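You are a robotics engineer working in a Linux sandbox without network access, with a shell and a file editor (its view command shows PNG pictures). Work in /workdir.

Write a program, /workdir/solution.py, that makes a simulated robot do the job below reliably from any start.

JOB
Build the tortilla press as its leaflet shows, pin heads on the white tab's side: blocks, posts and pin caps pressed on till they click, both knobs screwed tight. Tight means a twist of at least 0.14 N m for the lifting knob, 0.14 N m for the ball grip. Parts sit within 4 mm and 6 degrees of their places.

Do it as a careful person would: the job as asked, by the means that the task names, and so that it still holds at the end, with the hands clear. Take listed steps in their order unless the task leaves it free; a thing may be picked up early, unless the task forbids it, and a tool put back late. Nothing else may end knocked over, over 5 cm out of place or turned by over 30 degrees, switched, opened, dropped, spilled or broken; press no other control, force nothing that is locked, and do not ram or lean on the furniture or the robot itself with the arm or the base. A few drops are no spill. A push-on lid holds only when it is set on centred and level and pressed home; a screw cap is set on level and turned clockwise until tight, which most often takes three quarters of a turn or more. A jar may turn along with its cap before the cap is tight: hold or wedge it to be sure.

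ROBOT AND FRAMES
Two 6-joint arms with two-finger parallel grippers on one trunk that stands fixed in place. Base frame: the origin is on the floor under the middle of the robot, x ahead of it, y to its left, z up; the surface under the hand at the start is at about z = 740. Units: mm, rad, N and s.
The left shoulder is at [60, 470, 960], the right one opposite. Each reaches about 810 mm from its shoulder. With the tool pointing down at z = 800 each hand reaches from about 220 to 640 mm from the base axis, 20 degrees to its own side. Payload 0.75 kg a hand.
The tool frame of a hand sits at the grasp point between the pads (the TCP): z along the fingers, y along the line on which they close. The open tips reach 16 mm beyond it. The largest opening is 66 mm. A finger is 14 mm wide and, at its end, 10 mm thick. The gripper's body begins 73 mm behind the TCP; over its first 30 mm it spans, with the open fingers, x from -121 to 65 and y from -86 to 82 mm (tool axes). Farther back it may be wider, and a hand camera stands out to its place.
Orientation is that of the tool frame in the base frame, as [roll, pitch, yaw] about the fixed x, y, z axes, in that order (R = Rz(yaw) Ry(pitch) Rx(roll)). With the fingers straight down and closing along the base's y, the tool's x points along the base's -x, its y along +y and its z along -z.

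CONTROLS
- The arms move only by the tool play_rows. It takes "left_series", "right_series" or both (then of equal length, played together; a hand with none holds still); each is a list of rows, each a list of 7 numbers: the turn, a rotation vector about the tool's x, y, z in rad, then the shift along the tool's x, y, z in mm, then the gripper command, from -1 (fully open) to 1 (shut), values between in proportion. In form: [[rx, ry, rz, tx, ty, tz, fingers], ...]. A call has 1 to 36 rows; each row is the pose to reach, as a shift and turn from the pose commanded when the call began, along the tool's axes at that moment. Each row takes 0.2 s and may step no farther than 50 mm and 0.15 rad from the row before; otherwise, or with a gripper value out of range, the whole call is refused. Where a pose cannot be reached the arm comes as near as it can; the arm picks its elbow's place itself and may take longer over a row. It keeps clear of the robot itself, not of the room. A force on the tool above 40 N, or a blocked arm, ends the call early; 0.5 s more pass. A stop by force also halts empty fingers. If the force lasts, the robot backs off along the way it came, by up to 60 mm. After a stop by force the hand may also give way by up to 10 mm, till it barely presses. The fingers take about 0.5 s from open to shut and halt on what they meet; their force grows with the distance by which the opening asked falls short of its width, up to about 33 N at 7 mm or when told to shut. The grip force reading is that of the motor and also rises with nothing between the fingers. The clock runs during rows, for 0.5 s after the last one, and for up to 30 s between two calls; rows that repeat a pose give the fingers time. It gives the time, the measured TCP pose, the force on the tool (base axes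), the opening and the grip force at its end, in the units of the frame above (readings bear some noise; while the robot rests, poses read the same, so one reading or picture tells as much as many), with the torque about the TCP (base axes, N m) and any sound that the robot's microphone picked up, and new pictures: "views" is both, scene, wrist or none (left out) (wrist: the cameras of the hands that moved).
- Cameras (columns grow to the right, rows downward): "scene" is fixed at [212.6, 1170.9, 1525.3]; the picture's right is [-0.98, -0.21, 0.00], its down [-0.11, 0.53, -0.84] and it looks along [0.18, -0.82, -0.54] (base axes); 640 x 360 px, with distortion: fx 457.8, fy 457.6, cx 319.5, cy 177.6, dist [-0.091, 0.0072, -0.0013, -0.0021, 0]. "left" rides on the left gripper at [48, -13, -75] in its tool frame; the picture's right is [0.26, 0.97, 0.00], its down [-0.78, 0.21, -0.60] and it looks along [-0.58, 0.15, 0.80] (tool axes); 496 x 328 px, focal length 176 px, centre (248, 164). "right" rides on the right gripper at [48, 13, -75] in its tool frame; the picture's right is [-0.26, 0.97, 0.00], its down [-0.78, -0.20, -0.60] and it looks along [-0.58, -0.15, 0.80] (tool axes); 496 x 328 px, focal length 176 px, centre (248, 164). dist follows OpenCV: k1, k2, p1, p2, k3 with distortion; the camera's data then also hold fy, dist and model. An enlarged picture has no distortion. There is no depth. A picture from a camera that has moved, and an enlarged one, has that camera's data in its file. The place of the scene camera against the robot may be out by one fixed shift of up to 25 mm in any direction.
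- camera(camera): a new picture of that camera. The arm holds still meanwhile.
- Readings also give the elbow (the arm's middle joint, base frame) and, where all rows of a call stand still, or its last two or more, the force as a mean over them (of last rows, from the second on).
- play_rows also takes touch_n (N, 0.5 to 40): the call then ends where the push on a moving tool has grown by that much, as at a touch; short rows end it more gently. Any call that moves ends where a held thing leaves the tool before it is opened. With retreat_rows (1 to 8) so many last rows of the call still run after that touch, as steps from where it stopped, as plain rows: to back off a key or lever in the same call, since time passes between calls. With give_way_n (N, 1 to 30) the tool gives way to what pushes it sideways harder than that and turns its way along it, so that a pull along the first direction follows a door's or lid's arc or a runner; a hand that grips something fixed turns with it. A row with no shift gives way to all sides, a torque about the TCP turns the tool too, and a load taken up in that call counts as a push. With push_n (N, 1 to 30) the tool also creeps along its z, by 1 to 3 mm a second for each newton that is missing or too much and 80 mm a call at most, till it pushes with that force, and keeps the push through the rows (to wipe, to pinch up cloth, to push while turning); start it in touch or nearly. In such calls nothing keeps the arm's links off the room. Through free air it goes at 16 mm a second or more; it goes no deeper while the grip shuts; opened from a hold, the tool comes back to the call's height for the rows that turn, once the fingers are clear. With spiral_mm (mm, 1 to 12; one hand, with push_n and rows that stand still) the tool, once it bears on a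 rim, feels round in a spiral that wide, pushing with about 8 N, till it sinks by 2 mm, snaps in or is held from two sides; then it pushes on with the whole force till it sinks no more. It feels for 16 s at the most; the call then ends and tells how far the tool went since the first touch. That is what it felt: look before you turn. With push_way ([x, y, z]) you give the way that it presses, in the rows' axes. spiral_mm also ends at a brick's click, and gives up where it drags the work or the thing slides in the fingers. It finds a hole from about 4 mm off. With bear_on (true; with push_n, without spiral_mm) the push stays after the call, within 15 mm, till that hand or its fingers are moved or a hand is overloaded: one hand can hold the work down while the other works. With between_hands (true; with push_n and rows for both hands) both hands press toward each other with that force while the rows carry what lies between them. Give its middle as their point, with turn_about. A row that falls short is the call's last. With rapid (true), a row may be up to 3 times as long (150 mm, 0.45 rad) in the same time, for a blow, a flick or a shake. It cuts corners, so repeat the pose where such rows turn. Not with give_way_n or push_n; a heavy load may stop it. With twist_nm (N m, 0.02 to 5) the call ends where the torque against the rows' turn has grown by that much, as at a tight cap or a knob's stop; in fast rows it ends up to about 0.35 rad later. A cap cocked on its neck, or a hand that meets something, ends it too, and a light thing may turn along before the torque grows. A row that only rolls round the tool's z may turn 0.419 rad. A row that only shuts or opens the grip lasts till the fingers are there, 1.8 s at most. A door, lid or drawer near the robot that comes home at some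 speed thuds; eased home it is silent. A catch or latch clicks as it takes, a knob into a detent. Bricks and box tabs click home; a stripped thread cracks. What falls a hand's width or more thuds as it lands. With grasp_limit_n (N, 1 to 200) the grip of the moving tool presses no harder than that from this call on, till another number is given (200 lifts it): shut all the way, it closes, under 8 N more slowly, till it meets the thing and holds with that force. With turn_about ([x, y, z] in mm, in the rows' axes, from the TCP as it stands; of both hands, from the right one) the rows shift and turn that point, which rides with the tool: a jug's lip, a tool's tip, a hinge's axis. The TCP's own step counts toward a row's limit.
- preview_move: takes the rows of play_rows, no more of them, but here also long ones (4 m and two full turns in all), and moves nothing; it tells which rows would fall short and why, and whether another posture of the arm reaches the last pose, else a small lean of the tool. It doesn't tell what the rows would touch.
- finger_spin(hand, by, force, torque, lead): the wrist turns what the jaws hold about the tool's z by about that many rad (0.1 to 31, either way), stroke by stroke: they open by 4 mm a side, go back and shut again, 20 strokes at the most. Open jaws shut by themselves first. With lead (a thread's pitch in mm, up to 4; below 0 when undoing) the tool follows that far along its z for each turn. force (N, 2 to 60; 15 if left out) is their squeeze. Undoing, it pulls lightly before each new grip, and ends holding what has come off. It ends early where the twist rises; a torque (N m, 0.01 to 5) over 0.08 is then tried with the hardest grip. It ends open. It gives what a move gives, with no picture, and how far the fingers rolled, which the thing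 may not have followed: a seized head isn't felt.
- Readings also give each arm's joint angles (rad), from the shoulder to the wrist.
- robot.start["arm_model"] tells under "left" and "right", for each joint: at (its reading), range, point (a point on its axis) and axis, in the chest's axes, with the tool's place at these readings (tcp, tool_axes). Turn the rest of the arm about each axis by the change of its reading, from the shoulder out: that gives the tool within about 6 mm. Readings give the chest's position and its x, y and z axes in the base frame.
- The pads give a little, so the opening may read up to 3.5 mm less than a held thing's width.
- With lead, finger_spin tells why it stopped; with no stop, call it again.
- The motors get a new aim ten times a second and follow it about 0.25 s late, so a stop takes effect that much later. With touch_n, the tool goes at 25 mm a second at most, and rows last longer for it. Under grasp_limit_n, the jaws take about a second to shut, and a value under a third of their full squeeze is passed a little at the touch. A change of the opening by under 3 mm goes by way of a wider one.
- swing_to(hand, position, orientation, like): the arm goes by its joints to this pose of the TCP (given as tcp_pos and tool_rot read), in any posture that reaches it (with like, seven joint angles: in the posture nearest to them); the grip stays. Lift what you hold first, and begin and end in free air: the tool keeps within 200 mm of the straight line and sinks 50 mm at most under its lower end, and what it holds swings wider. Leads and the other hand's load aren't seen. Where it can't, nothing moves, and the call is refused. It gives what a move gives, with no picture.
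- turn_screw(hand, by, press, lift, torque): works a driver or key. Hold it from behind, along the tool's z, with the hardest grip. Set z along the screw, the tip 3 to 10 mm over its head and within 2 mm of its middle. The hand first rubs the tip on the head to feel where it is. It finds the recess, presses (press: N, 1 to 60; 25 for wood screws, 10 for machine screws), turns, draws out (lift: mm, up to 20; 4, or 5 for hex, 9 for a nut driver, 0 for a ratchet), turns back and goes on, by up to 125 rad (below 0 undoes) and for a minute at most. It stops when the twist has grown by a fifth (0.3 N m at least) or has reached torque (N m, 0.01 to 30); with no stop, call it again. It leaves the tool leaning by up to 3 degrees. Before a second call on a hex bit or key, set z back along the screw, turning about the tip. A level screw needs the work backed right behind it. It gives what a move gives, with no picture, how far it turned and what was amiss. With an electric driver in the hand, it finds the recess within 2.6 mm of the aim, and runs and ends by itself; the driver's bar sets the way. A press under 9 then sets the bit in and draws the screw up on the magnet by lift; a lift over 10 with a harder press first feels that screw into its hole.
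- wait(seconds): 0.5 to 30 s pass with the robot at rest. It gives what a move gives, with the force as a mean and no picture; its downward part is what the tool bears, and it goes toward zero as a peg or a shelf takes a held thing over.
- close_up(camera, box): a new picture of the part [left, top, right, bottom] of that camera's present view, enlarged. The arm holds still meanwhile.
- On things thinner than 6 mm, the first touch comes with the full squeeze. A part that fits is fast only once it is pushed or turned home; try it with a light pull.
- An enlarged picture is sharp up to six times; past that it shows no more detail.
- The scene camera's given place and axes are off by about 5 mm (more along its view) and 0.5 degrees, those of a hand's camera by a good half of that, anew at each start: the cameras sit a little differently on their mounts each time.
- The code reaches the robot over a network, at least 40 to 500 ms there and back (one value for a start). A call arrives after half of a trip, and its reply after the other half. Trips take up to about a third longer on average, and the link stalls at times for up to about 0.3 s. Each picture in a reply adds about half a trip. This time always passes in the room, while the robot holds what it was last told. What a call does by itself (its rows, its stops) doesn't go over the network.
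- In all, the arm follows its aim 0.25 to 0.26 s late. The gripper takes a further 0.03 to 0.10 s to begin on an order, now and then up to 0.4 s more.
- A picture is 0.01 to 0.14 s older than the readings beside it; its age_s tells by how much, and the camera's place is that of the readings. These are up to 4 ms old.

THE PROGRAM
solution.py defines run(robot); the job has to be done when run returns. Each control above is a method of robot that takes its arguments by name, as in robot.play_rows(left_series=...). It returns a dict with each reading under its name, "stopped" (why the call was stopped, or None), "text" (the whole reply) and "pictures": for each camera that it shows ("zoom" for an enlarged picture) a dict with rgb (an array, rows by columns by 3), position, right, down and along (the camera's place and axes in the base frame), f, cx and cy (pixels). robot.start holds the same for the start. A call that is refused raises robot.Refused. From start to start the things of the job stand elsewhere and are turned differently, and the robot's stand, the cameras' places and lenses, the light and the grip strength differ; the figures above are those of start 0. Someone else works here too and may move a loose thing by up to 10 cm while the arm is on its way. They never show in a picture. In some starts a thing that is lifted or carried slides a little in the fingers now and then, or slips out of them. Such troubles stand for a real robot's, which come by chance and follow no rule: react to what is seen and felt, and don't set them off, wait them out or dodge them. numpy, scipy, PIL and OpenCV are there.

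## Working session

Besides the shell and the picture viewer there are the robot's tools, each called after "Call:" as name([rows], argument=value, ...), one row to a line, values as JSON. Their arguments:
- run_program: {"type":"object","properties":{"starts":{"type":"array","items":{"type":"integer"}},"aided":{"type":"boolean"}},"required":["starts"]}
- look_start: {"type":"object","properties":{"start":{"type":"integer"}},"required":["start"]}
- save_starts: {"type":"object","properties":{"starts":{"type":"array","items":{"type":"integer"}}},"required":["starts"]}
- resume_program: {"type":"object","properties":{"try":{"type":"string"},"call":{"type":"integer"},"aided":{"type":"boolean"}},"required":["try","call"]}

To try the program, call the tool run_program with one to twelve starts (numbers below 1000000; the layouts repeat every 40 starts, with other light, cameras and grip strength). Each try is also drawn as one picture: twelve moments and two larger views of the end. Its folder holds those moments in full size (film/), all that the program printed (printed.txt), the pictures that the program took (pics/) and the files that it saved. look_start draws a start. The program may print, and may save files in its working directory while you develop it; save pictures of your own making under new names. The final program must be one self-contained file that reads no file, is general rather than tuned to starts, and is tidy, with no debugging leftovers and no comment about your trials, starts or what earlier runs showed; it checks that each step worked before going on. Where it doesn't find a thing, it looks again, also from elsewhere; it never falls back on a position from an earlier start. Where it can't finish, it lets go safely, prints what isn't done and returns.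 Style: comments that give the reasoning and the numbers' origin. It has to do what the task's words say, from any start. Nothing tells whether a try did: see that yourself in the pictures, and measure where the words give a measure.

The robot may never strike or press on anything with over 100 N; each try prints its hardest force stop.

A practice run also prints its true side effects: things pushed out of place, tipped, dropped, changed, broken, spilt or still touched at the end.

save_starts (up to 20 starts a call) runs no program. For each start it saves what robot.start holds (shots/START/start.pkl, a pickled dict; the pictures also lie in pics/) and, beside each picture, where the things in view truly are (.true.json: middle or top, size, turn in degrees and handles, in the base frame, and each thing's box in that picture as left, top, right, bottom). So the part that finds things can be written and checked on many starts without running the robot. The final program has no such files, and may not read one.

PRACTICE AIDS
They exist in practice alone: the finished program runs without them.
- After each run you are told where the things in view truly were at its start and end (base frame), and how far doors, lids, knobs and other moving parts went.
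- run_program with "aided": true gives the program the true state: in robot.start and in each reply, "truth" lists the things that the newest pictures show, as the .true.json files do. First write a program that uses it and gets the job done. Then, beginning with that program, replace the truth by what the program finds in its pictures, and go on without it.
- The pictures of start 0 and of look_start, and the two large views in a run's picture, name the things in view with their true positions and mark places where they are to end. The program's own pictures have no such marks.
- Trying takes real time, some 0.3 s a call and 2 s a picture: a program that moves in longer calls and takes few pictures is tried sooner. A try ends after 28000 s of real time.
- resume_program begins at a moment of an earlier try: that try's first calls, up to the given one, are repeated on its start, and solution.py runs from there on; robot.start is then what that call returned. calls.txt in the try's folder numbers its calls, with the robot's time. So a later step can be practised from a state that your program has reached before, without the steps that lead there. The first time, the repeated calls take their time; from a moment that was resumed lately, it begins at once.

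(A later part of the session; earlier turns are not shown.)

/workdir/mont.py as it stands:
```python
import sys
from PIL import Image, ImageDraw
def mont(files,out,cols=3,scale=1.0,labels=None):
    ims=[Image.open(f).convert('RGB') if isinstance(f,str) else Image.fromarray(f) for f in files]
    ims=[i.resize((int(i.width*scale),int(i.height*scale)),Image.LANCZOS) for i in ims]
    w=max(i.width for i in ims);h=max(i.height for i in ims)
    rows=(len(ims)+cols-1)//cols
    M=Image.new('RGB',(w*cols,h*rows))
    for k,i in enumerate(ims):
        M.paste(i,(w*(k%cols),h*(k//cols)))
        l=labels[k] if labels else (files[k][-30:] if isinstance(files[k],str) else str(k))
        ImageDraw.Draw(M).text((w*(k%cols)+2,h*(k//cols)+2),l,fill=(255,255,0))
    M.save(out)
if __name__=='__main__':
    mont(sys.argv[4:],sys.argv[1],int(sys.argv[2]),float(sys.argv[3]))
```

View /workdir/v/a.png

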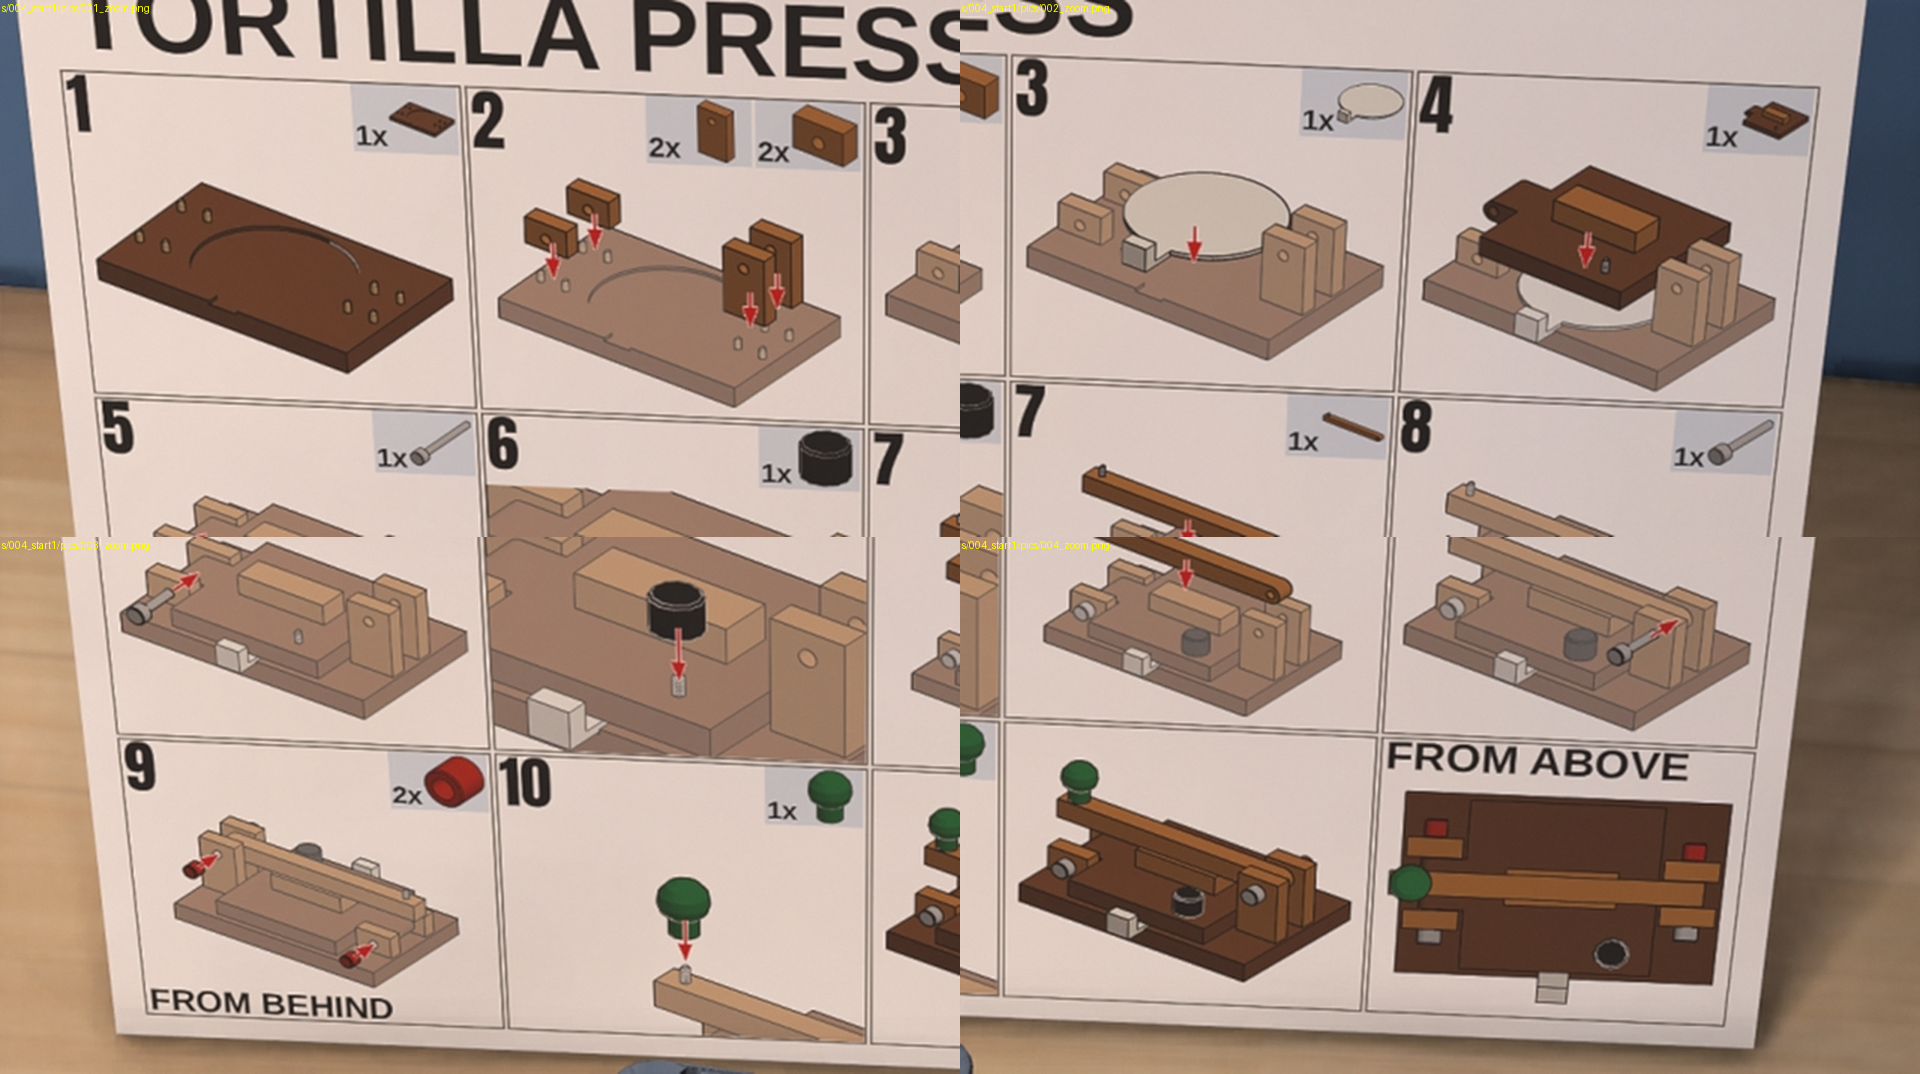

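View /workdir/v/b.png

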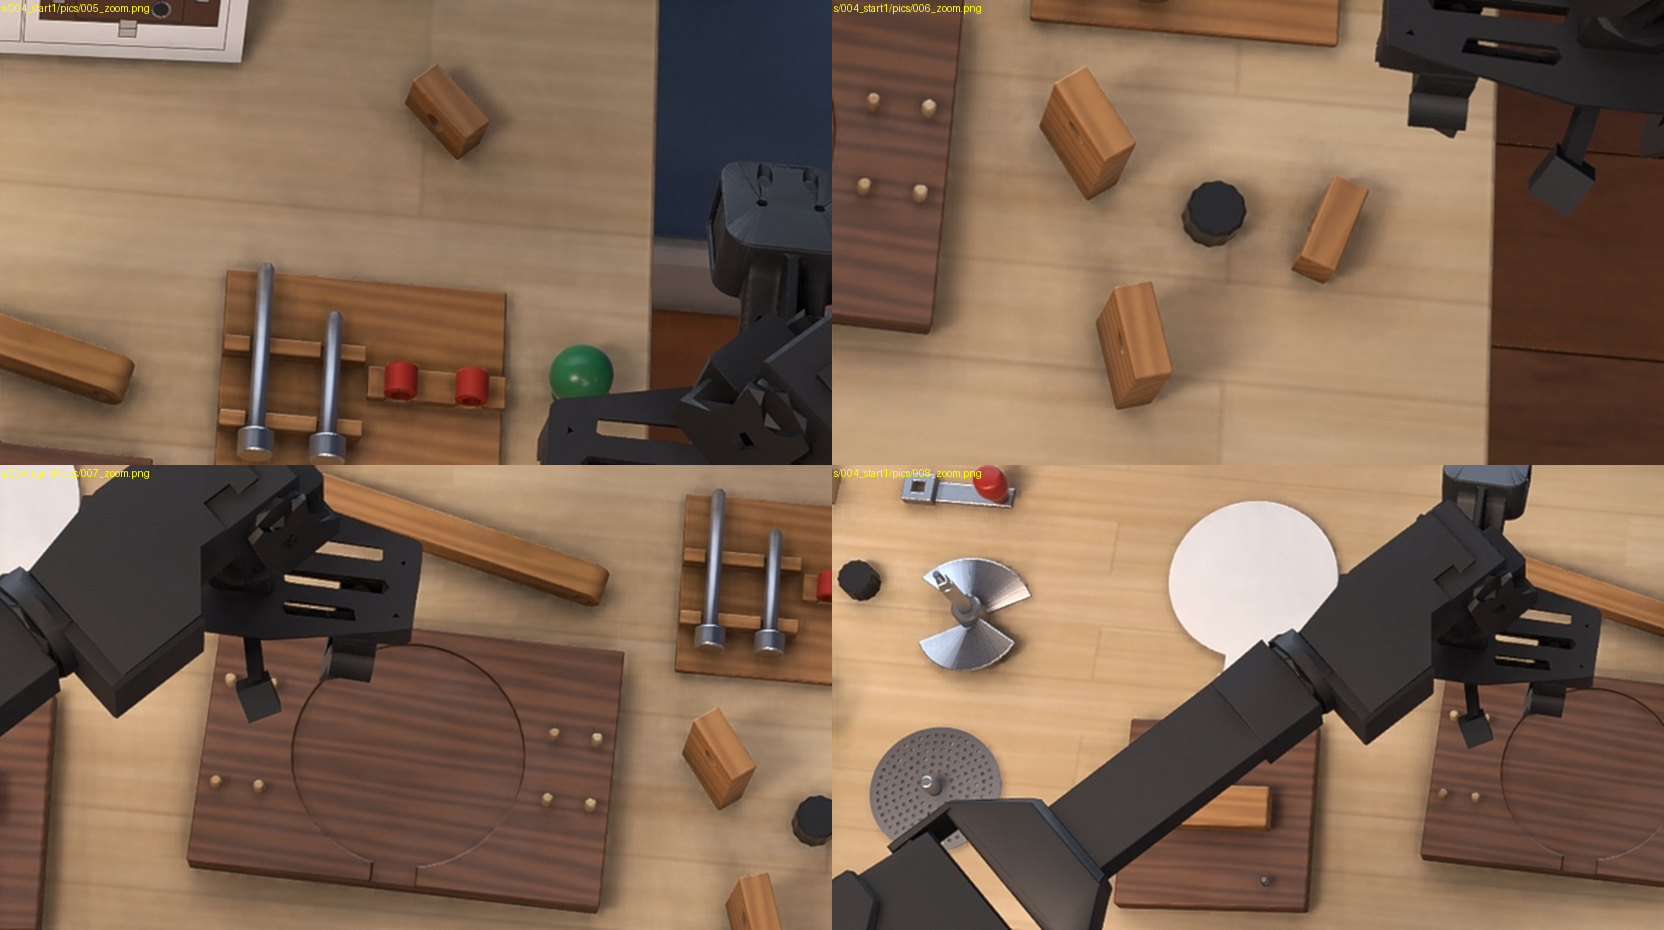

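View /workdir/runs/004_start1/film.png

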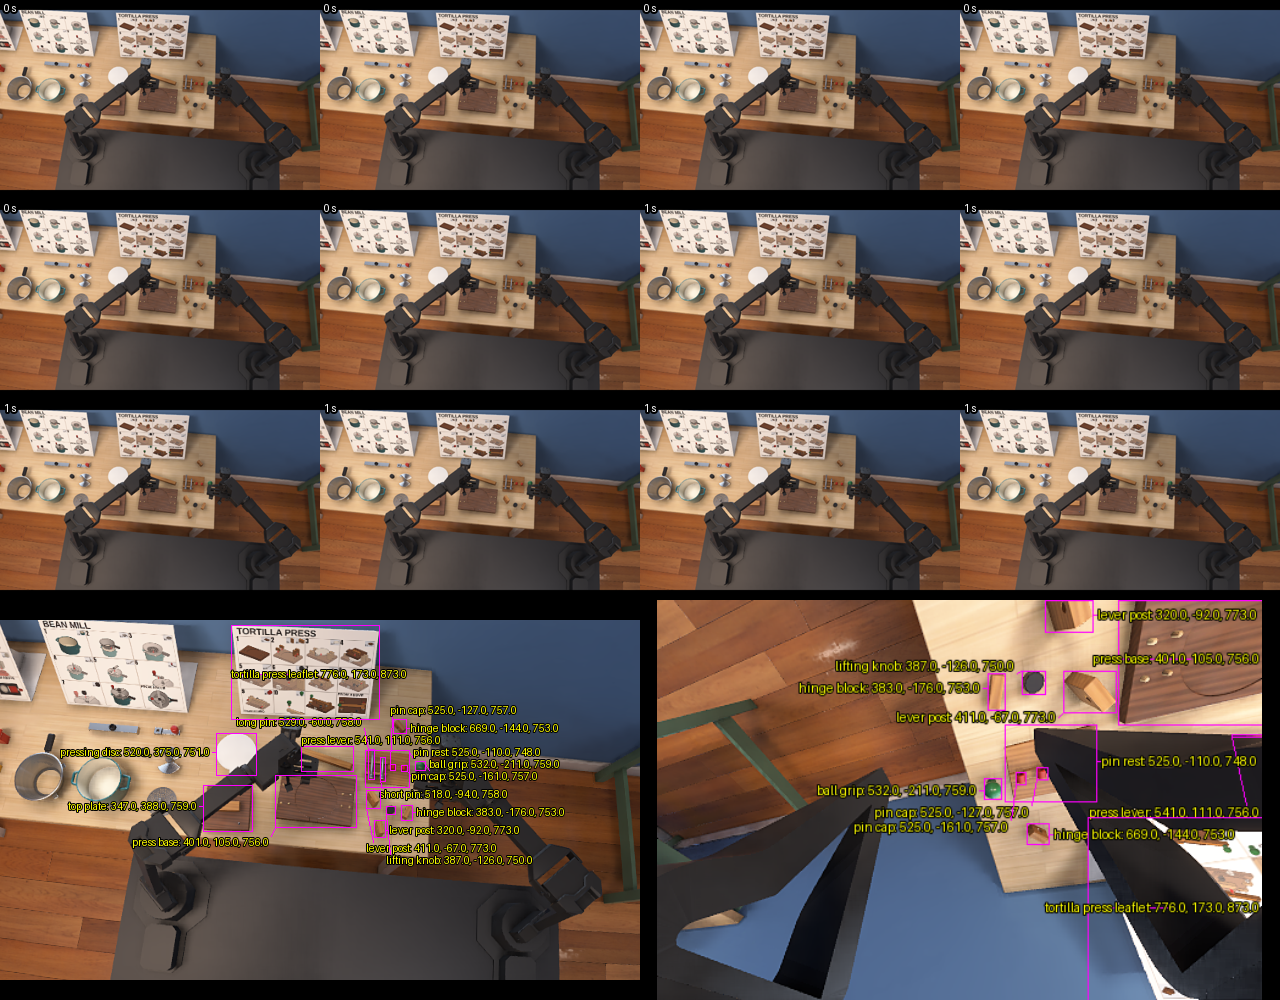

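```bash
cd /workdir; cat > solution.py <<'E'
import numpy as np, os, time, pickle
from scipy.spatial.transform import Rotation as Rot
def pose(r,h):
    return Rot.from_euler('xyz',r[h+'_tool_rot']).as_matrix(), np.array(r[h+'_tcp_pos'])
def run(robot):
    print(os.getcwd(), os.path.exists('/workdir/mont.py'), os.cpu_count())
    t=time.time()
    r=robot.preview_move(right_series=[[0,0,0,0,0,10,-1]]); print(r['text'])
    r=robot.swing_to(hand='right',position=[400,-120,900],orientation=[np.pi,0,np.pi]); print(r['text']); print(time.time()-t)
    print({k:v for k,v in r.items() if k not in('text','truth')})
    def go(rows,**k):
        t=time.time()
        r=robot.play_rows(right_series=rows,**k)
        print(rows[-1],r['clock'],r['right_tcp_pos'],r['right_tool_rot'],r['right_wrist_force'],r['right_torque'],r['right_joint angles'],r['stopped'],round(time.time()-t,2))
        return r
    r=go([[0,0,0,0,0,0,-1]]*3); print(r['text'])
    for ax in (3,4,5):
        for s in [1]*8+[-1]*12:
            row=[0]*6+[-1]; row[ax]=s
            go([row])
    r=go([[0,0,0,0,0,0,-1]],views='wrist'); print(r['text'])
    t=time.time(); r=robot.camera(camera='right'); print(r['text'],time.time()-t)
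    t=time.time(); r=robot.close_up(camera='right',box=[124,82,372,246]); print(r['text'],time.time()-t,r['pictures']['zoom']['rgb'].shape)
    t=time.time(); r=robot.close_up(camera='right',box=[200,82,260,246]); print(r['text'],time.time()-t,r['pictures']['zoom']['rgb'].shape)
    t=time.time(); r=robot.close_up(camera='right',box=[0,0,496,328]); print(r['text'],time.time()-t,r['pictures']['zoom']['rgb'].shape)
E
cat > stat.py <<'E'
import json,glob,collections
for i in range(20):
    d={}
    for c in ('scene','left','right'):
        for t in json.load(open(f'shots/{i}/pics/000_{c}.true.json'))['things']:
            d[(t['name'],tuple(t['centre']))]=t['yaw']
    print(i,'; '.join(f"{k[0].split()[-1] if k[0]!='pressing disc' else 'disc'} {k[1][0]:.0f},{k[1][1]:.0f},{v:.0f}" for k,v in sorted(d.items()) if k[0] not in('long pin','short pin','pin cap')))
E
mv stat.py layouts.py; python3 layouts.py
```

```text
0 grip 429,-183,23; block 449,-32,87; block 651,-144,-23; post 306,-100,25; post 401,-62,-91; knob 358,-156,95; rest 529,-99,-90; base 390,134,-94; lever 555,131,-101; disc 525,363,-85; plate 347,360,88
1 grip 532,-211,-7; block 383,-176,-19; block 669,-144,-136; post 320,-92,16; post 411,-67,36; knob 387,-126,28; rest 525,-110,-90; base 401,105,-91; lever 541,111,-104; disc 520,375,-91; plate 347,388,-86; leaflet 776,173,-87
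2 grip 436,-188,-103; block 283,18,103; block 404,-83,118; post 371,-185,-57; post 523,32,-58; knob 343,-65,166; rest 525,-110,-90; base 405,98,-91; lever 636,-66,90; disc 548,320,11; plate 356,393,-83
3 grip 380,-95,43; block 363,-193,71; block 419,-209,-41; post 295,-44,59; post 642,-175,6; knob 300,-112,-52; rest 537,-112,-82; base 406,100,-91; lever 547,164,-87; disc 599,410,-109; plate 360,367,-80
4 grip 361,-193,118; block 300,-56,-57; block 371,-109,-17; post 601,-198,90; post 619,-29,-113; knob 292,2,50; rest 492,-102,-96; base 428,129,93; lever 573,167,-89; disc 561,402,178; plate 363,374,-80
5 grip 372,-186,115; block 295,-54,-64; block 307,-125,-58; post 283,46,-73; post 608,9,29; knob 356,-51,37; rest 561,-129,-77; base 395,115,-90; lever 570,146,63; disc 547,371,-89; plate 366,378,-82
6 grip 320,-209,-160; block 322,-62,84; block 409,-208,-168; post 564,73,-85; post 636,-173,65; knob 394,-107,31; rest 494,-111,-92; base 378,107,-90; lever 520,104,-89; disc 553,392,-89; plate 349,334,-84; leaflet 751,120,-88
7 grip 492,-212,75; block 289,-20,-88; block 348,-51,-12; post 396,-166,73; post 616,-126,54; knob 361,-113,84; rest 525,-110,-90; base 418,113,-92; lever 556,181,-90; disc 673,372,87; plate 410,391,-89
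8 grip 649,-183,100; block 319,-148,45; block 427,-186,-180; post 434,-97,-90; post 482,51,-104; knob 380,-80,34; rest 551,-99,-84; base 357,122,90; lever 571,105,-96; disc 536,365,7; plate 355,385,-84; leaflet 781,82,-90
9 grip 393,-217,128; block 317,56,-76; block 326,-92,54; post 483,-215,-62; post 605,-45,-131; knob 391,-121,177; rest 502,-100,-99; base 427,119,-89; lever 596,101,-114; disc 551,355,-105; plate 344,384,-95
10 grip 370,-89,-63; block 370,-164,57; block 464,-66,-106; post 446,-138,160; post 456,-186,150; knob 336,-226,-90; rest 584,-131,-85; base 451,108,-92; lever 606,109,-105; disc 594,344,154; plate 405,352,-98
11 grip 383,-74,35; block 446,-66,0; block 548,62,45; post 480,-118,5; post 615,-204,49; knob 555,-206,120; rest 582,-95,-86; base 354,96,-94; lever 493,113,-95; disc 586,365,-91; plate 360,346,-76
12 grip 662,-153,102; block 337,-212,-145; block 570,-84,95; post 273,-190,-82; post 343,-129,-99; knob 556,-236,-11; rest 440,-165,-83; base 352,48,-92; lever 494,92,-74; disc 499,290,-90; plate 328,335,-88; leaflet 719,113,-88
13 grip 537,-161,92; block 411,-91,113; block 550,106,84; post 312,-109,165; post 514,157,-171; knob 335,-166,28; rest 525,-60,-90; base 379,157,-101; lever 616,63,-94; disc 587,465,99; plate 365,422,-86
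14 grip 589,-65,-16; block 413,-104,-174; block 498,157,-147; post 376,-4,-84; post 499,278,94; knob 290,-77,-76; rest 495,7,-88; base 353,224,-85; lever 560,212,-93; disc 549,440,-90; plate 374,466,-95; leaflet 754,178,-89
15 grip 579,-60,14; block 348,-42,-148; block 351,-87,-169; post 584,139,-145; post 585,79,166; knob 272,-64,154; rest 475,-60,-90; base 352,147,-85; lever 476,150,-91; disc 505,401,-81; plate 314,388,-81; leaflet 722,187,-89
16 grip 355,-73,141; block 303,4,49; block 428,21,16; post 286,303,-86; post 422,-64,-90; knob 291,-100,-74; rest 545,-18,-72; base 395,215,-90; lever 567,206,-69; disc 555,430,-83; plate 369,482,-96; leaflet 767,180,-89
17 grip 321,-204,152; block 338,-70,26; block 508,19,114; post 377,-151,171; post 406,-83,33; knob 542,-216,82; rest 527,-104,-105; base 372,122,-91; lever 577,121,-86; disc 590,350,-10; plate 359,391,-80; leaflet 765,26,-90
18 grip 644,-74,-27; block 355,109,80; block 417,73,-34; post 428,-38,109; post 645,151,105; knob 347,-2,-109; rest 575,40,-90; base 421,276,-90; lever 582,285,-81; disc 655,534,179; plate 426,520,74
19 grip 319,-134,24; block 298,-57,97; block 625,-128,-59; post 419,-116,-157; post 565,-216,-88; knob 305,69,75; rest 525,-110,-90; base 435,104,-95; lever 582,130,-90; disc 568,406,2; plate 383,374,-93
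```

Call:
run_program(starts=[1], aided=true)

```text
start 1: the program ran to its end; ended at 49 s after 68 calls; force stops 0; side effects: none; picture: runs/005_start1/film.png
truly, at the start (base frame, mm): press base middle [401.0, 105.0, 756.0], turned -91.0 degrees; pressing disc middle [520.0, 375.0, 751.0], turned -91.0 degrees; top plate middle [347.0, 388.0, 759.0], turned -86.0 degrees; press lever middle [541.0, 111.0, 756.0], turned -104.0 degrees; long pin middle [529.0, -60.0, 758.0], turned 90.0 degrees; short pin middle [518.0, -94.0, 758.0], turned 90.0 degrees; hinge block middle [669.0, -144.0, 753.0], turned -136.0 degrees; hinge block middle [383.0, -176.0, 753.0], turned -19.0 degrees; lever post middle [411.0, -67.0, 773.0], turned 36.0 degrees; lever post middle [320.0, -92.0, 773.0], turned 16.0 degrees; pin cap middle [525.0, -127.0, 757.0], turned 90.0 degrees; pin cap middle [525.0, -161.0, 757.0], turned 90.0 degrees; lifting knob middle [387.0, -126.0, 750.0], turned 28.0 degrees; ball grip middle [532.0, -211.0, 759.0], turned -7.0 degrees; pin rest middle [525.0, -110.0, 748.0], turned -90.0 degrees; tortilla press leaflet middle [776.0, 173.0, 873.0], turned -87.0 degrees
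truly, at the end (base frame, mm): press base middle [401.0, 105.0, 756.0], turned -91.0 degrees; pressing disc middle [520.0, 375.0, 751.0], turned -91.0 degrees; top plate middle [347.0, 388.0, 759.0], turned -86.0 degrees; press lever middle [541.0, 111.0, 756.0], turned -104.0 degrees; long pin middle [529.0, -60.0, 758.0], turned 90.0 degrees; short pin middle [518.0, -94.0, 758.0], turned 90.0 degrees; hinge block middle [669.0, -144.0, 753.0], turned -136.0 degrees; hinge block middle [383.0, -176.0, 753.0], turned -19.0 degrees; lever post middle [411.0, -67.0, 773.0], turned 36.0 degrees; lever post middle [320.0, -92.0, 773.0], turned 16.0 degrees; pin cap middle [525.0, -127.0, 757.0], turned 90.0 degrees; pin cap middle [525.0, -161.0, 757.0], turned 90.0 degrees; lifting knob middle [387.0, -126.0, 750.0], turned 28.0 degrees; ball grip middle [532.0, -211.0, 759.0], turned -7.0 degrees; pin rest middle [525.0, -110.0, 748.0], turned -90.0 degrees; tortilla press leaflet middle [776.0, 173.0, 873.0], turned -87.0 degrees
251, 0.787] None 0.77
[0, 0, 0, 0, 0, -1, -1] 42.9 [399.8, -127.5, 879.9] [-3.117, -0.026, 3.141] [-0.3, -0.1, -3.6] [0.14, -0.16, 0.04] [0.789, 0.553, 0.0, 1.372, 0.002, 1.253, 0.787] None 1.37
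[0, 0, 0, 0, 0, -1, -1] 43.7 [399.4, -127.9, 880.2] [-3.116, -0.028, -3.142] [-0.4, 0.1, -4.6] [0.15, -0.16, -0.04] [0.789, 0.553, 0.0, 1.372, 0.002, 1.257, 0.787] None 0.82
[0, 0, 0, 0, 0, -1, -1] 44.4 [399.4, -127.9, 881.1] [-3.114, -0.03, -3.141] [0.1, 0.3, -3.9] [0.16, -0.2, 0.02] [0.789, 0.553, 0.0, 1.368, 0.002, 1.26, 0.787] None 0.76
[0, 0, 0, 0, 0, -1, -1] 45.2 [399.3, -128.0, 881.4] [-3.114, -0.03, -3.141] [-0.3, 0.0, -4.4] [0.15, -0.19, 0.02] [0.789, 0.553, 0.0, 1.368, 0.002, 1.262, 0.787] None 0.77
[0, 0, 0, 0, 0, -1, -1] 45.9 [399.2, -128.2, 882.0] [-3.114, -0.03, -3.141] [0.4, 0.1, -3.7] [0.15, -0.17, -0.03] [0.789, 0.552, 0.0, 1.368, 0.002, 1.264, 0.787] None 0.71
[0, 0, 0, 0, 0, -1, -1] 46.7 [399.3, -128.0, 882.4] [-3.114, -0.031, -3.141] [0.5, 0.4, -4.4] [0.16, -0.17, 0.02] [0.789, 0.552, 0.0, 1.367, 0.002, 1.265, 0.787] None 0.7
[0, 0, 0, 0, 0, -1, -1] 47.4 [400.0, -127.6, 884.7] [-3.114, -0.029, -3.142] [-0.5, 1.1, -4.7] [0.17, -0.21, 0.0] [0.789, 0.552, 0.0, 1.36, 0.002, 1.272, 0.787] None 0.66
[0, 0, 0, 0, 0, 0, -1] 48.2 [400.1, -127.5, 885.0] [-3.114, -0.029, -3.142] [1.4, 0.4, -3.7] [0.14, -0.22, 0.01] [0.789, 0.552, 0.0, 1.36, 0.002, 1.272, 0.787] None 1.75
clock: 48.2
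left_tcp_pos: [378.4, 174.5, 1000.5]
left_tool_rot: [3.133, -0.01, 3.138]
left_wrist_force: [0.0, -0.1, -0.2]
left_mean force: [0.43, -0.75, -0.16]
left_torque: [0.01, -0.02, 0.03]
left_finger_gap: 66.1
left_gripper_force: 0.2
left_joint angles: [0.747, 0.276, 0.0, 1.403, 0.002, 1.477, 0.744]
left_elbow: [162.4, 374.2, 1233.7]
right_tcp_pos: [400.1, -127.5, 885.0]
right_tool_rot: [-3.114, -0.029, -3.142]
right_wrist_force: [1.4, 0.4, -3.7]
right_mean force: [0.08, 0.55, -4.92]
right_torque: [0.14, -0.22, 0.01]
right_finger_gap: 66.3
right_gripper_force: 0.1
right_joint angles: [0.789, 0.552, 0.0, 1.36, 0.002, 1.272, 0.787]
right_elbow: [205.3, -321.1, 1183.3]
right joints allow a turn about the tool's z of: [2.269, -3.84]
chest position: [-0.0, -0.1, 959.9]
chest axes: [[1.0, 0.0, 0.0], [0.0, 1.0, 0.0], [0.0, 0.0, 1.0]]
taken 0.7046101093292236
2.00 times; it has an f, cx and cy of its own 0.6390864849090576 (328, 496, 3)
2.00 times; it has an f, cx and cy of its own 0.6676561832427979 (328, 496, 3)
1.00 times; it has an f, cx and cy of its own 0.7069544792175293 (328, 496, 3)
```

```bash
cd /workdir; cut -c1-220 runs/005_start1/printed.txt | head -125 | grep -v '^left' | sed 's/, / /g' | cut -c1-170
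```

```text
/workdir/runs/005_start1 True 2
every row is in reach
clock: 1.2
right_tcp_pos: [395.8 -124.1 893.0]
right_tool_rot: [-3.126 -0.016 -3.138]
right_wrist_force: [-6.2 -7.7 0.8]
right_torque: [-0.22 0.1 0.02]
right_finger_gap: 66.3
right_gripper_force: 0.0
right_joint angles: [0.799 0.529 0.0 1.37 0.0 1.267 0.794]
right_elbow: [201.6 -324.5 1189.6]
chest position: [-0.0 -0.1 959.9]
chest axes: [[1.0 0.0 0.0] [0.0 1.0 0.0] [0.0 0.0 1.0]]
1.6762263774871826
{'stopped': None 'clock': 1.2 'left_tcp_pos': [378.6 174.3 1000.6] 'left_tool_rot': [3.133 -0.012 3.138] 'left_wrist_force': [2.8 -2.9 2.0] 'left_torque': [0.13 0.18 0.0]
[0 0 0 0 0 0 -1] 2.4 [396.1 -123.8 893.0] [-3.126 -0.016 -3.138] [-6.1 -5.8 -0.4] [-0.2 0.13 0.01] [0.799 0.529 0.0 1.368 0.002 1.267 0.794] None 1.11
clock: 2.4
right_tcp_pos: [396.1 -123.8 893.0]
right_tool_rot: [-3.126 -0.016 -3.138]
right_wrist_force: [-6.1 -5.8 -0.4]
right_mean force: [-6.18 -6.56 0.41]
right_torque: [-0.2 0.13 0.01]
right_finger_gap: 66.3
right_gripper_force: 0.2
right_joint angles: [0.799 0.529 0.0 1.368 0.002 1.267 0.794]
right_elbow: [201.6 -324.5 1189.6]
right joints allow a turn about the tool's z of: [2.269 -3.84]
chest position: [-0.0 -0.1 959.9]
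chest axes: [[1.0 0.0 0.0] [0.0 1.0 0.0] [0.0 0.0 1.0]]
[0 0 0 1 0 0 -1] 3.1 [396.2 -123.4 893.1] [-3.127 -0.014 -3.14] [-2.8 -3.2 1.0] [-0.24 0.14 0.03] [0.799 0.529 0.0 1.368 0.002 1.265 0.798] None 0.7
[0 0 0 1 0 0 -1] 3.9 [396.5 -123.0 893.1] [-3.129 -0.012 -3.14] [2.3 1.1 0.6] [-0.23 0.12 0.04] [0.799 0.529 0.0 1.368 0.002 1.264 0.798] None 0.74
[0 0 0 1 0 0 -1] 4.6 [396.6 -122.9 893.0] [-3.129 -0.012 3.141] [3.0 2.5 1.8] [-0.24 0.11 0.07] [0.801 0.529 0.0 1.368 0.002 1.262 0.799] None 0.75
[0 0 0 1 0 0 -1] 5.4 [395.9 -122.7 892.3] [-3.129 -0.012 3.141] [4.1 3.4 1.4] [-0.18 0.16 0.05] [0.801 0.529 0.0 1.37 0.002 1.26 0.799] None 0.73
[0 0 0 1 0 0 -1] 6.2 [394.2 -123.9 889.6] [-3.124 -0.017 -3.141] [5.3 5.4 0.6] [-0.19 0.11 0.02] [0.803 0.529 0.0 1.381 0.002 1.257 0.801] None 1.37
[0 0 0 1 0 0 -1] 6.9 [393.7 -123.5 889.5] [-3.124 -0.017 -3.141] [4.2 3.5 1.0] [-0.23 0.15 0.06] [0.803 0.529 0.0 1.381 0.002 1.257 0.803] None 0.83
[0 0 0 1 0 0 -1] 7.7 [392.4 -122.6 889.6] [-3.124 -0.017 -3.141] [5.5 5.0 0.4] [-0.15 0.09 0.02] [0.806 0.529 0.0 1.381 0.002 1.257 0.805] None 0.9
[0 0 0 1 0 0 -1] 8.4 [391.4 -122.7 888.2] [-3.124 -0.017 -3.141] [6.7 6.8 0.1] [-0.22 0.14 0.02] [0.808 0.529 0.0 1.386 0.002 1.253 0.806] None 0.88
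[0 0 0 -1 0 0 -1] 9.2 [391.4 -122.8 888.2] [-3.124 -0.017 -3.141] [1.9 2.6 -0.1] [-0.04 -0.05 0.02] [0.808 0.529 0.0 1.386 0.002 1.253 0.806] None 0.81
[0 0 0 -1 0 0 -1] 9.9 [391.4 -122.8 888.2] [-3.124 -0.017 -3.141] [0.4 -0.2 -1.0] [0.0 -0.08 -0.01] [0.808 0.529 0.0 1.386 0.002 1.253 0.806] None 0.75
[0 0 0 -1 0 0 -1] 10.7 [391.4 -122.7 888.4] [-3.124 -0.017 -3.141] [-3.2 -3.0 -1.7] [0.11 -0.15 0.01] [0.808 0.529 0.0 1.386 0.002 1.253 0.806] None 0.77
[0 0 0 -1 0 0 -1] 11.4 [391.9 -122.4 888.9] [-3.126 -0.016 -3.141] [-4.5 -4.5 -1.4] [0.1 -0.14 -0.01] [0.808 0.529 0.0 1.384 0.002 1.253 0.806] None 1.34
[0 0 0 -1 0 0 -1] 12.1 [392.7 -122.4 889.4] [-3.126 -0.016 -3.141] [-4.5 -5.6 -2.1] [0.16 -0.22 0.0] [0.806 0.529 0.0 1.382 0.002 1.253 0.805] None 0.83
[0 0 0 -1 0 0 -1] 12.9 [394.8 -122.7 890.8] [-3.129 -0.014 3.141] [-6.2 -6.2 -1.0] [0.13 -0.2 0.01] [0.803 0.529 0.0 1.377 0.002 1.255 0.801] None 1.01
[0 0 0 -1 0 0 -1] 13.6 [394.9 -122.6 890.9] [-3.13 -0.012 3.141] [-4.7 -6.5 -0.4] [0.16 -0.14 0.0] [0.803 0.529 0.0 1.375 0.002 1.255 0.801] None 1.01
[0 0 0 -1 0 0 -1] 14.4 [396.1 -122.3 892.7] [-3.131 -0.012 -3.14] [-6.3 -7.0 -1.0] [0.16 -0.19 0.0] [0.803 0.529 0.0 1.37 0.002 1.258 0.799] None 0.89
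[0 0 0 -1 0 0 -1] 15.1 [396.8 -122.1 892.6] [-3.131 -0.01 3.141] [-7.0 -7.3 -0.5] [0.1 -0.17 0.02] [0.801 0.531 0.0 1.367 0.002 1.26 0.799] None 0.78
[0 0 0 -1 0 0 -1] 15.9 [398.3 -122.4 892.7] [-3.131 -0.01 3.141] [-5.7 -6.0 0.5] [0.11 -0.16 0.02] [0.798 0.534 0.0 1.361 0.002 1.262 0.796] None 0.78
[0 0 0 -1 0 0 -1] 16.6 [399.2 -122.0 892.7] [-3.131 -0.01 3.141] [-7.6 -6.9 -0.6] [0.14 -0.21 -0.02] [0.798 0.536 0.0 1.358 0.002 1.264 0.796] None 1.32
[0 0 0 -1 0 0 -1] 17.4 [400.3 -122.5 892.8] [-3.133 -0.011 3.142] [-7.9 -6.7 -0.5] [0.14 -0.19 -0.01] [0.796 0.538 0.0 1.356 0.002 1.264 0.794] None 0.69
[0 0 0 0 1 0 -1] 18.1 [400.7 -122.1 892.6] [-3.133 -0.011 3.142] [-6.7 -6.8 -1.1] [0.18 -0.19 0.0] [0.796 0.539 0.0 1.351 0.002 1.265 0.794] None 0.7
[0 0 0 0 1 0 -1] 18.9 [401.7 -121.3 892.4] [-3.131 -0.011 3.142] [-7.0 -6.7 -0.6] [0.15 -0.22 -0.01] [0.796 0.543 0.0 1.346 0.002 1.267 0.794] None 0.69
[0 0 0 0 1 0 -1] 19.6 [402.1 -120.8 892.3] [-3.131 -0.011 3.142] [-7.7 -8.0 -1.4] [0.13 -0.18 0.0] [0.796 0.546 0.0 1.342 0.002 1.269 0.794] None 0.89
[0 0 0 0 1 0 -1] 20.4 [402.5 -120.2 892.7] [-3.131 -0.011 3.142] [-7.6 -7.7 -0.8] [0.16 -0.22 0.02] [0.796 0.548 0.0 1.337 0.002 1.272 0.794] None 0.83
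[0 0 0 0 1 0 -1] 21.1 [402.3 -118.9 892.6] [-3.131 -0.011 3.142] [-6.8 -7.4 -0.8] [0.17 -0.19 -0.01] [0.798 0.55 0.0 1.333 0.002 1.274 0.796] None 0.71
[0 0 0 0 1 0 -1] 21.9 [402.4 -117.4 893.0] [-3.133 -0.011 3.142] [-6.6 -7.4 -0.8] [0.2 -0.17 0.01] [0.799 0.555 0.0 1.325 0.002 1.278 0.798] None 1.29
[0 0 0 0 1 0 -1] 22.6 [403.0 -116.0 892.9] [-3.133 -0.011 3.142] [-6.5 -6.5 -0.7] [0.14 -0.16 0.02] [0.799 0.56 0.0 1.316 0.002 1.281 0.799] None 0.7
[0 0 0 0 1 0 -1] 23.4 [402.9 -115.5 893.0] [-3.133 -0.011 3.142] [-3.4 -3.3 0.6] [0.04 -0.07 0.04] [0.801 0.56 0.0 1.316 0.002 1.281 0.801] None 0.79
[0 0 0 0 -1 0 -1] 24.1 [402.8 -115.4 893.0] [-3.133 -0.011 3.142] [-3.4 -4.7 -0.3] [0.09 -0.1 0.03] [0.801 0.56 0.0 1.316 0.002 1.281 0.801] None 0.76
[0 0 0 0 -1 0 -1] 24.9 [402.8 -115.4 893.0] [-3.133 -0.011 3.142] [1.5 0.5 1.4] [-0.11 0.05 -0.01] [0.801 0.56 0.0 1.316 0.002 1.281 0.799] None 0.78
[0 0 0 0 -1 0 -1] 25.6 [402.8 -115.4 892.9] [-3.133 -0.011 3.142] [1.3 0.3 2.1] [-0.09 0.03 0.01] [0.801 0.56 0.0 1.316 0.002 1.281 0.799] None 0.82
[0 0 0 0 -1 0 -1] 26.4 [401.7 -116.5 890.9] [-3.129 -0.014 3.142] [4.3 4.3 1.6] [-0.18 0.15 0.0] [0.801 0.56 0.0 1.321 0.002 1.279 0.799] None 0.84
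[0 0 0 0 -1 0 -1] 27.1 [401.1 -117.3 889.7] [-3.128 -0.016 3.142] [4.4 5.4 1.0] [-0.17 0.18 -0.01] [0.801 0.56 0.0 1.326 0.002 1.278 0.799] None 1.43
[0 0 0 0 -1 0 -1] 27.9 [401.3 -118.4 889.1] [-3.126 -0.018 3.142] [5.3 5.1 0.7] [-0.17 0.12 -0.02] [0.799 0.56 0.0 1.33 0.002 1.276 0.798] None 0.76
[0 0 0 0 -1 0 -1] 28.6 [401.6 -119.2 888.5] [-3.126 -0.018 3.142] [5.8 5.6 0.4] [-0.21 0.15 -0.01] [0.798 0.56 0.0 1.332 0.002 1.276 0.796] None 0.75
[0 0 0 0 -1 0 -1] 29.4 [401.4 -120.0 887.9] [-3.124 -0.019 -3.142] [6.0 7.2 1.3] [-0.24 0.12 0.01] [0.798 0.56 0.0 1.333 0.002 1.276 0.796] None 0.75
[0 0 0 0 -1 0 -1] 30.1 [400.9 -121.3 886.0] [-3.121 -0.023 -3.141] [6.9 8.2 0.4] [-0.16 0.15 0.0] [0.796 0.56 0.0 1.34 0.002 1.272 0.794] None 0.66
[0 0 0 0 -1 0 -1] 30.9 [401.6 -122.6 885.6] [-3.121 -0.023 -3.141] [7.3 7.7 0.0] [-0.12 0.1 0.0] [0.792 0.559 0.0 1.342 0.002 1.271 0.791] None 0.73
[0 0 0 0 -1 0 -1] 31.6 [401.2 -123.9 884.7] [-3.119 -0.025 -3.141] [8.1 9.2 0.0] [-0.18 0.15 0.02] [0.792 0.559 0.0 1.347 0.002 1.271 0.791] None 0.69
[0 0 0 0 -1 0 -1] 32.4 [401.4 -125.2 883.7] [-3.117 -0.026 -3.141] [8.8 9.1 -0.9] [-0.21 0.12 -0.01] [0.789 0.559 0.0 1.351 0.002 1.269 0.787] None 1.28
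[0 0 0 0 0 1 -1] 33.1 [401.5 -125.8 882.9] [-3.117 -0.026 -3.141] [9.5 8.7 -1.0] [-0.18 0.14 -0.01] [0.789 0.559 0.0 1.354 0.002 1.265 0.787] None 0.73
[0 0 0 0 0 1 -1] 33.9 [401.2 -126.0 882.6] [-3.117 -0.026 -3.141] [6.7 7.4 -1.0] [-0.16 0.14 -0.01] [0.789 0.557 0.0 1.356 0.002 1.264 0.787] None 0.7
[0 0 0 0 0 1 -1] 34.6 [401.0 -126.2 881.5] [-3.119 -0.026 -3.141] [7.3 8.4 -0.8] [-0.19 0.19 0.03] [0.789 0.557 0.0 1.361 0.002 1.258 0.787] None 0.74
[0 0 0 0 0 1 -1] 35.4 [400.8 -126.4 880.7] [-3.119 -0.024 3.142] [8.5 9.7 -1.3] [-0.19 0.16 0.01] [0.789 0.557 0.0 1.365 0.002 1.255 0.787] None 0.7
[0 0 0 0 0 1 -1] 36.1 [400.6 -126.6 880.1] [-3.119 -0.024 3.142] [9.0 8.3 -1.2] [-0.19 0.16 0.02] [0.789 0.557 0.0 1.367 0.002 1.253 0.787] None 0.68
[0 0 0 0 0 1 -1] 36.9 [400.8 -126.4 879.8] [-3.121 -0.022 -3.141] [6.3 5.6 -1.4] [-0.2 0.18 0.0] [0.789 0.555 0.0 1.368 0.002 1.25 0.787] None 0.68
[0 0 0 0 0 1 -1] 37.7 [400.9 -126.1 879.1] [-3.122 -0.021 3.142] [7.1 7.2 -1.2] [-0.19 0.12 0.0] [0.789 0.555 0.0 1.372 0.002 1.244 0.787] None 1.32
[0 0 0 0 0 1 -1] 38.4 [401.0 -125.9 879.1] [-3.122 -0.021 3.142] [6.3 5.9 1.1] [-0.18 0.16 0.0] [0.789 0.555 0.0 1.372 0.002 1.243 0.787] None 0.74
[0 0 0 0 0 -1 -1] 39.2 [401.0 -126.0 879.1] [-3.122 -0.021 3.142] [3.8 5.4 -0.9] [-0.04 0.0 0.03] [0.789 0.555 0.0 1.372 0.002 1.243 0.787] None 0.74
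[0 0 0 0 0 -1 -1] 39.9 [401.0 -126.0 879.2] [-3.122 -0.021 3.142] [3.4 4.3 -2.6] [0.12 -0.12 0.0] [0.789 0.555 0.0 1.372 0.002 1.243 0.787] None 0.72
[0 0 0 0 0 -1 -1] 40.7 [400.8 -126.2 879.3] [-3.122 -0.021 3.142] [3.4 2.3 -2.7] [0.16 -0.2 -0.01] [0.789 0.555 0.0 1.372 0.002 1.244 0.787] None 0.72
[0 0 0 0 0 -1 -1] 41.4 [400.2 -126.9 879.7] [-3.121 -0.024 3.141] [0.1 1.0 -3.8] [0.14 -0.22 -0.02] [0.789 0.555 0.0 1.372 0.002 1.248 0.787] None 0.78
[0 0 0 0 0 -1 -1] 42.2 [399.8 -127.4 880.0] [-3.117 -0.026 3.141] [1.5 1.4 -3.9] [0.12 -0.18 -0.04] [0.789 0.553 0.0 1.372 0.002 1.251 0.787] None 0.77
[0 0 0 0 0 -1 -1] 42.9 [399.8 -127.5 879.9] [-3.117 -0.026 3.141] [-0.3 -0.1 -3.6] [0.14 -0.16 0.04] [0.789 0.553 0.0 1.372 0.002 1.253 0.787] None 1.37
[0 0 0 0 0 -1 -1] 43.7 [399.4 -127.9 880.2] [-3.116 -0.028 -3.142] [-0.4 0.1 -4.6] [0.15 -0.16 -0.04] [0.789 0.553 0.0 1.372 0.002 1.257 0.787] None 0.82
[0 0 0 0 0 -1 -1] 44.4 [399.4 -127.9 881.1] [-3.114 -0.03 -3.141] [0.1 0.3 -3.9] [0.16 -0.2 0.02] [0.789 0.553 0.0 1.368 0.002 1.26 0.787] None 0.76
[0 0 0 0 0 -1 -1] 45.2 [399.3 -128.0 881.4] [-3.114 -0.03 -3.141] [-0.3 0.0 -4.4] [0.15 -0.19 0.02] [0.789 0.553 0.0 1.368 0.002 1.262 0.787] None 0.77
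[0 0 0 0 0 -1 -1] 45.9 [399.2 -128.2 882.0] [-3.114 -0.03 -3.141] [0.4 0.1 -3.7] [0.15 -0.17 -0.03] [0.789 0.552 0.0 1.368 0.002 1.264 0.787] None 0.71
[0 0 0 0 0 -1 -1] 46.7 [399.3 -128.0 882.4] [-3.114 -0.031 -3.141] [0.5 0.4 -4.4] [0.16 -0.17 0.02] [0.789 0.552 0.0 1.367 0.002 1.265 0.787] None 0.7
[0 0 0 0 0 -1 -1] 47.4 [400.0 -127.6 884.7] [-3.114 -0.029 -3.142] [-0.5 1.1 -4.7] [0.17 -0.21 0.0] [0.789 0.552 0.0 1.36 0.002 1.272 0.787] None 0.66
[0 0 0 0 0 0 -1] 48.2 [400.1 -127.5 885.0] [-3.114 -0.029 -3.142] [1.4 0.4 -3.7] [0.14 -0.22 0.01] [0.789 0.552 0.0 1.36 0.002 1.272 0.787] None 1.75
clock: 48.2
right_tcp_pos: [400.1 -127.5 885.0]
right_tool_rot: [-3.114 -0.029 -3.142]
right_wrist_force: [1.4 0.4 -3.7]
right_mean force: [0.08 0.55 -4.92]
right_torque: [0.14 -0.22 0.01]
right_finger_gap: 66.3
right_gripper_force: 0.1
right_joint angles: [0.789 0.552 0.0 1.36 0.002 1.272 0.787]
```

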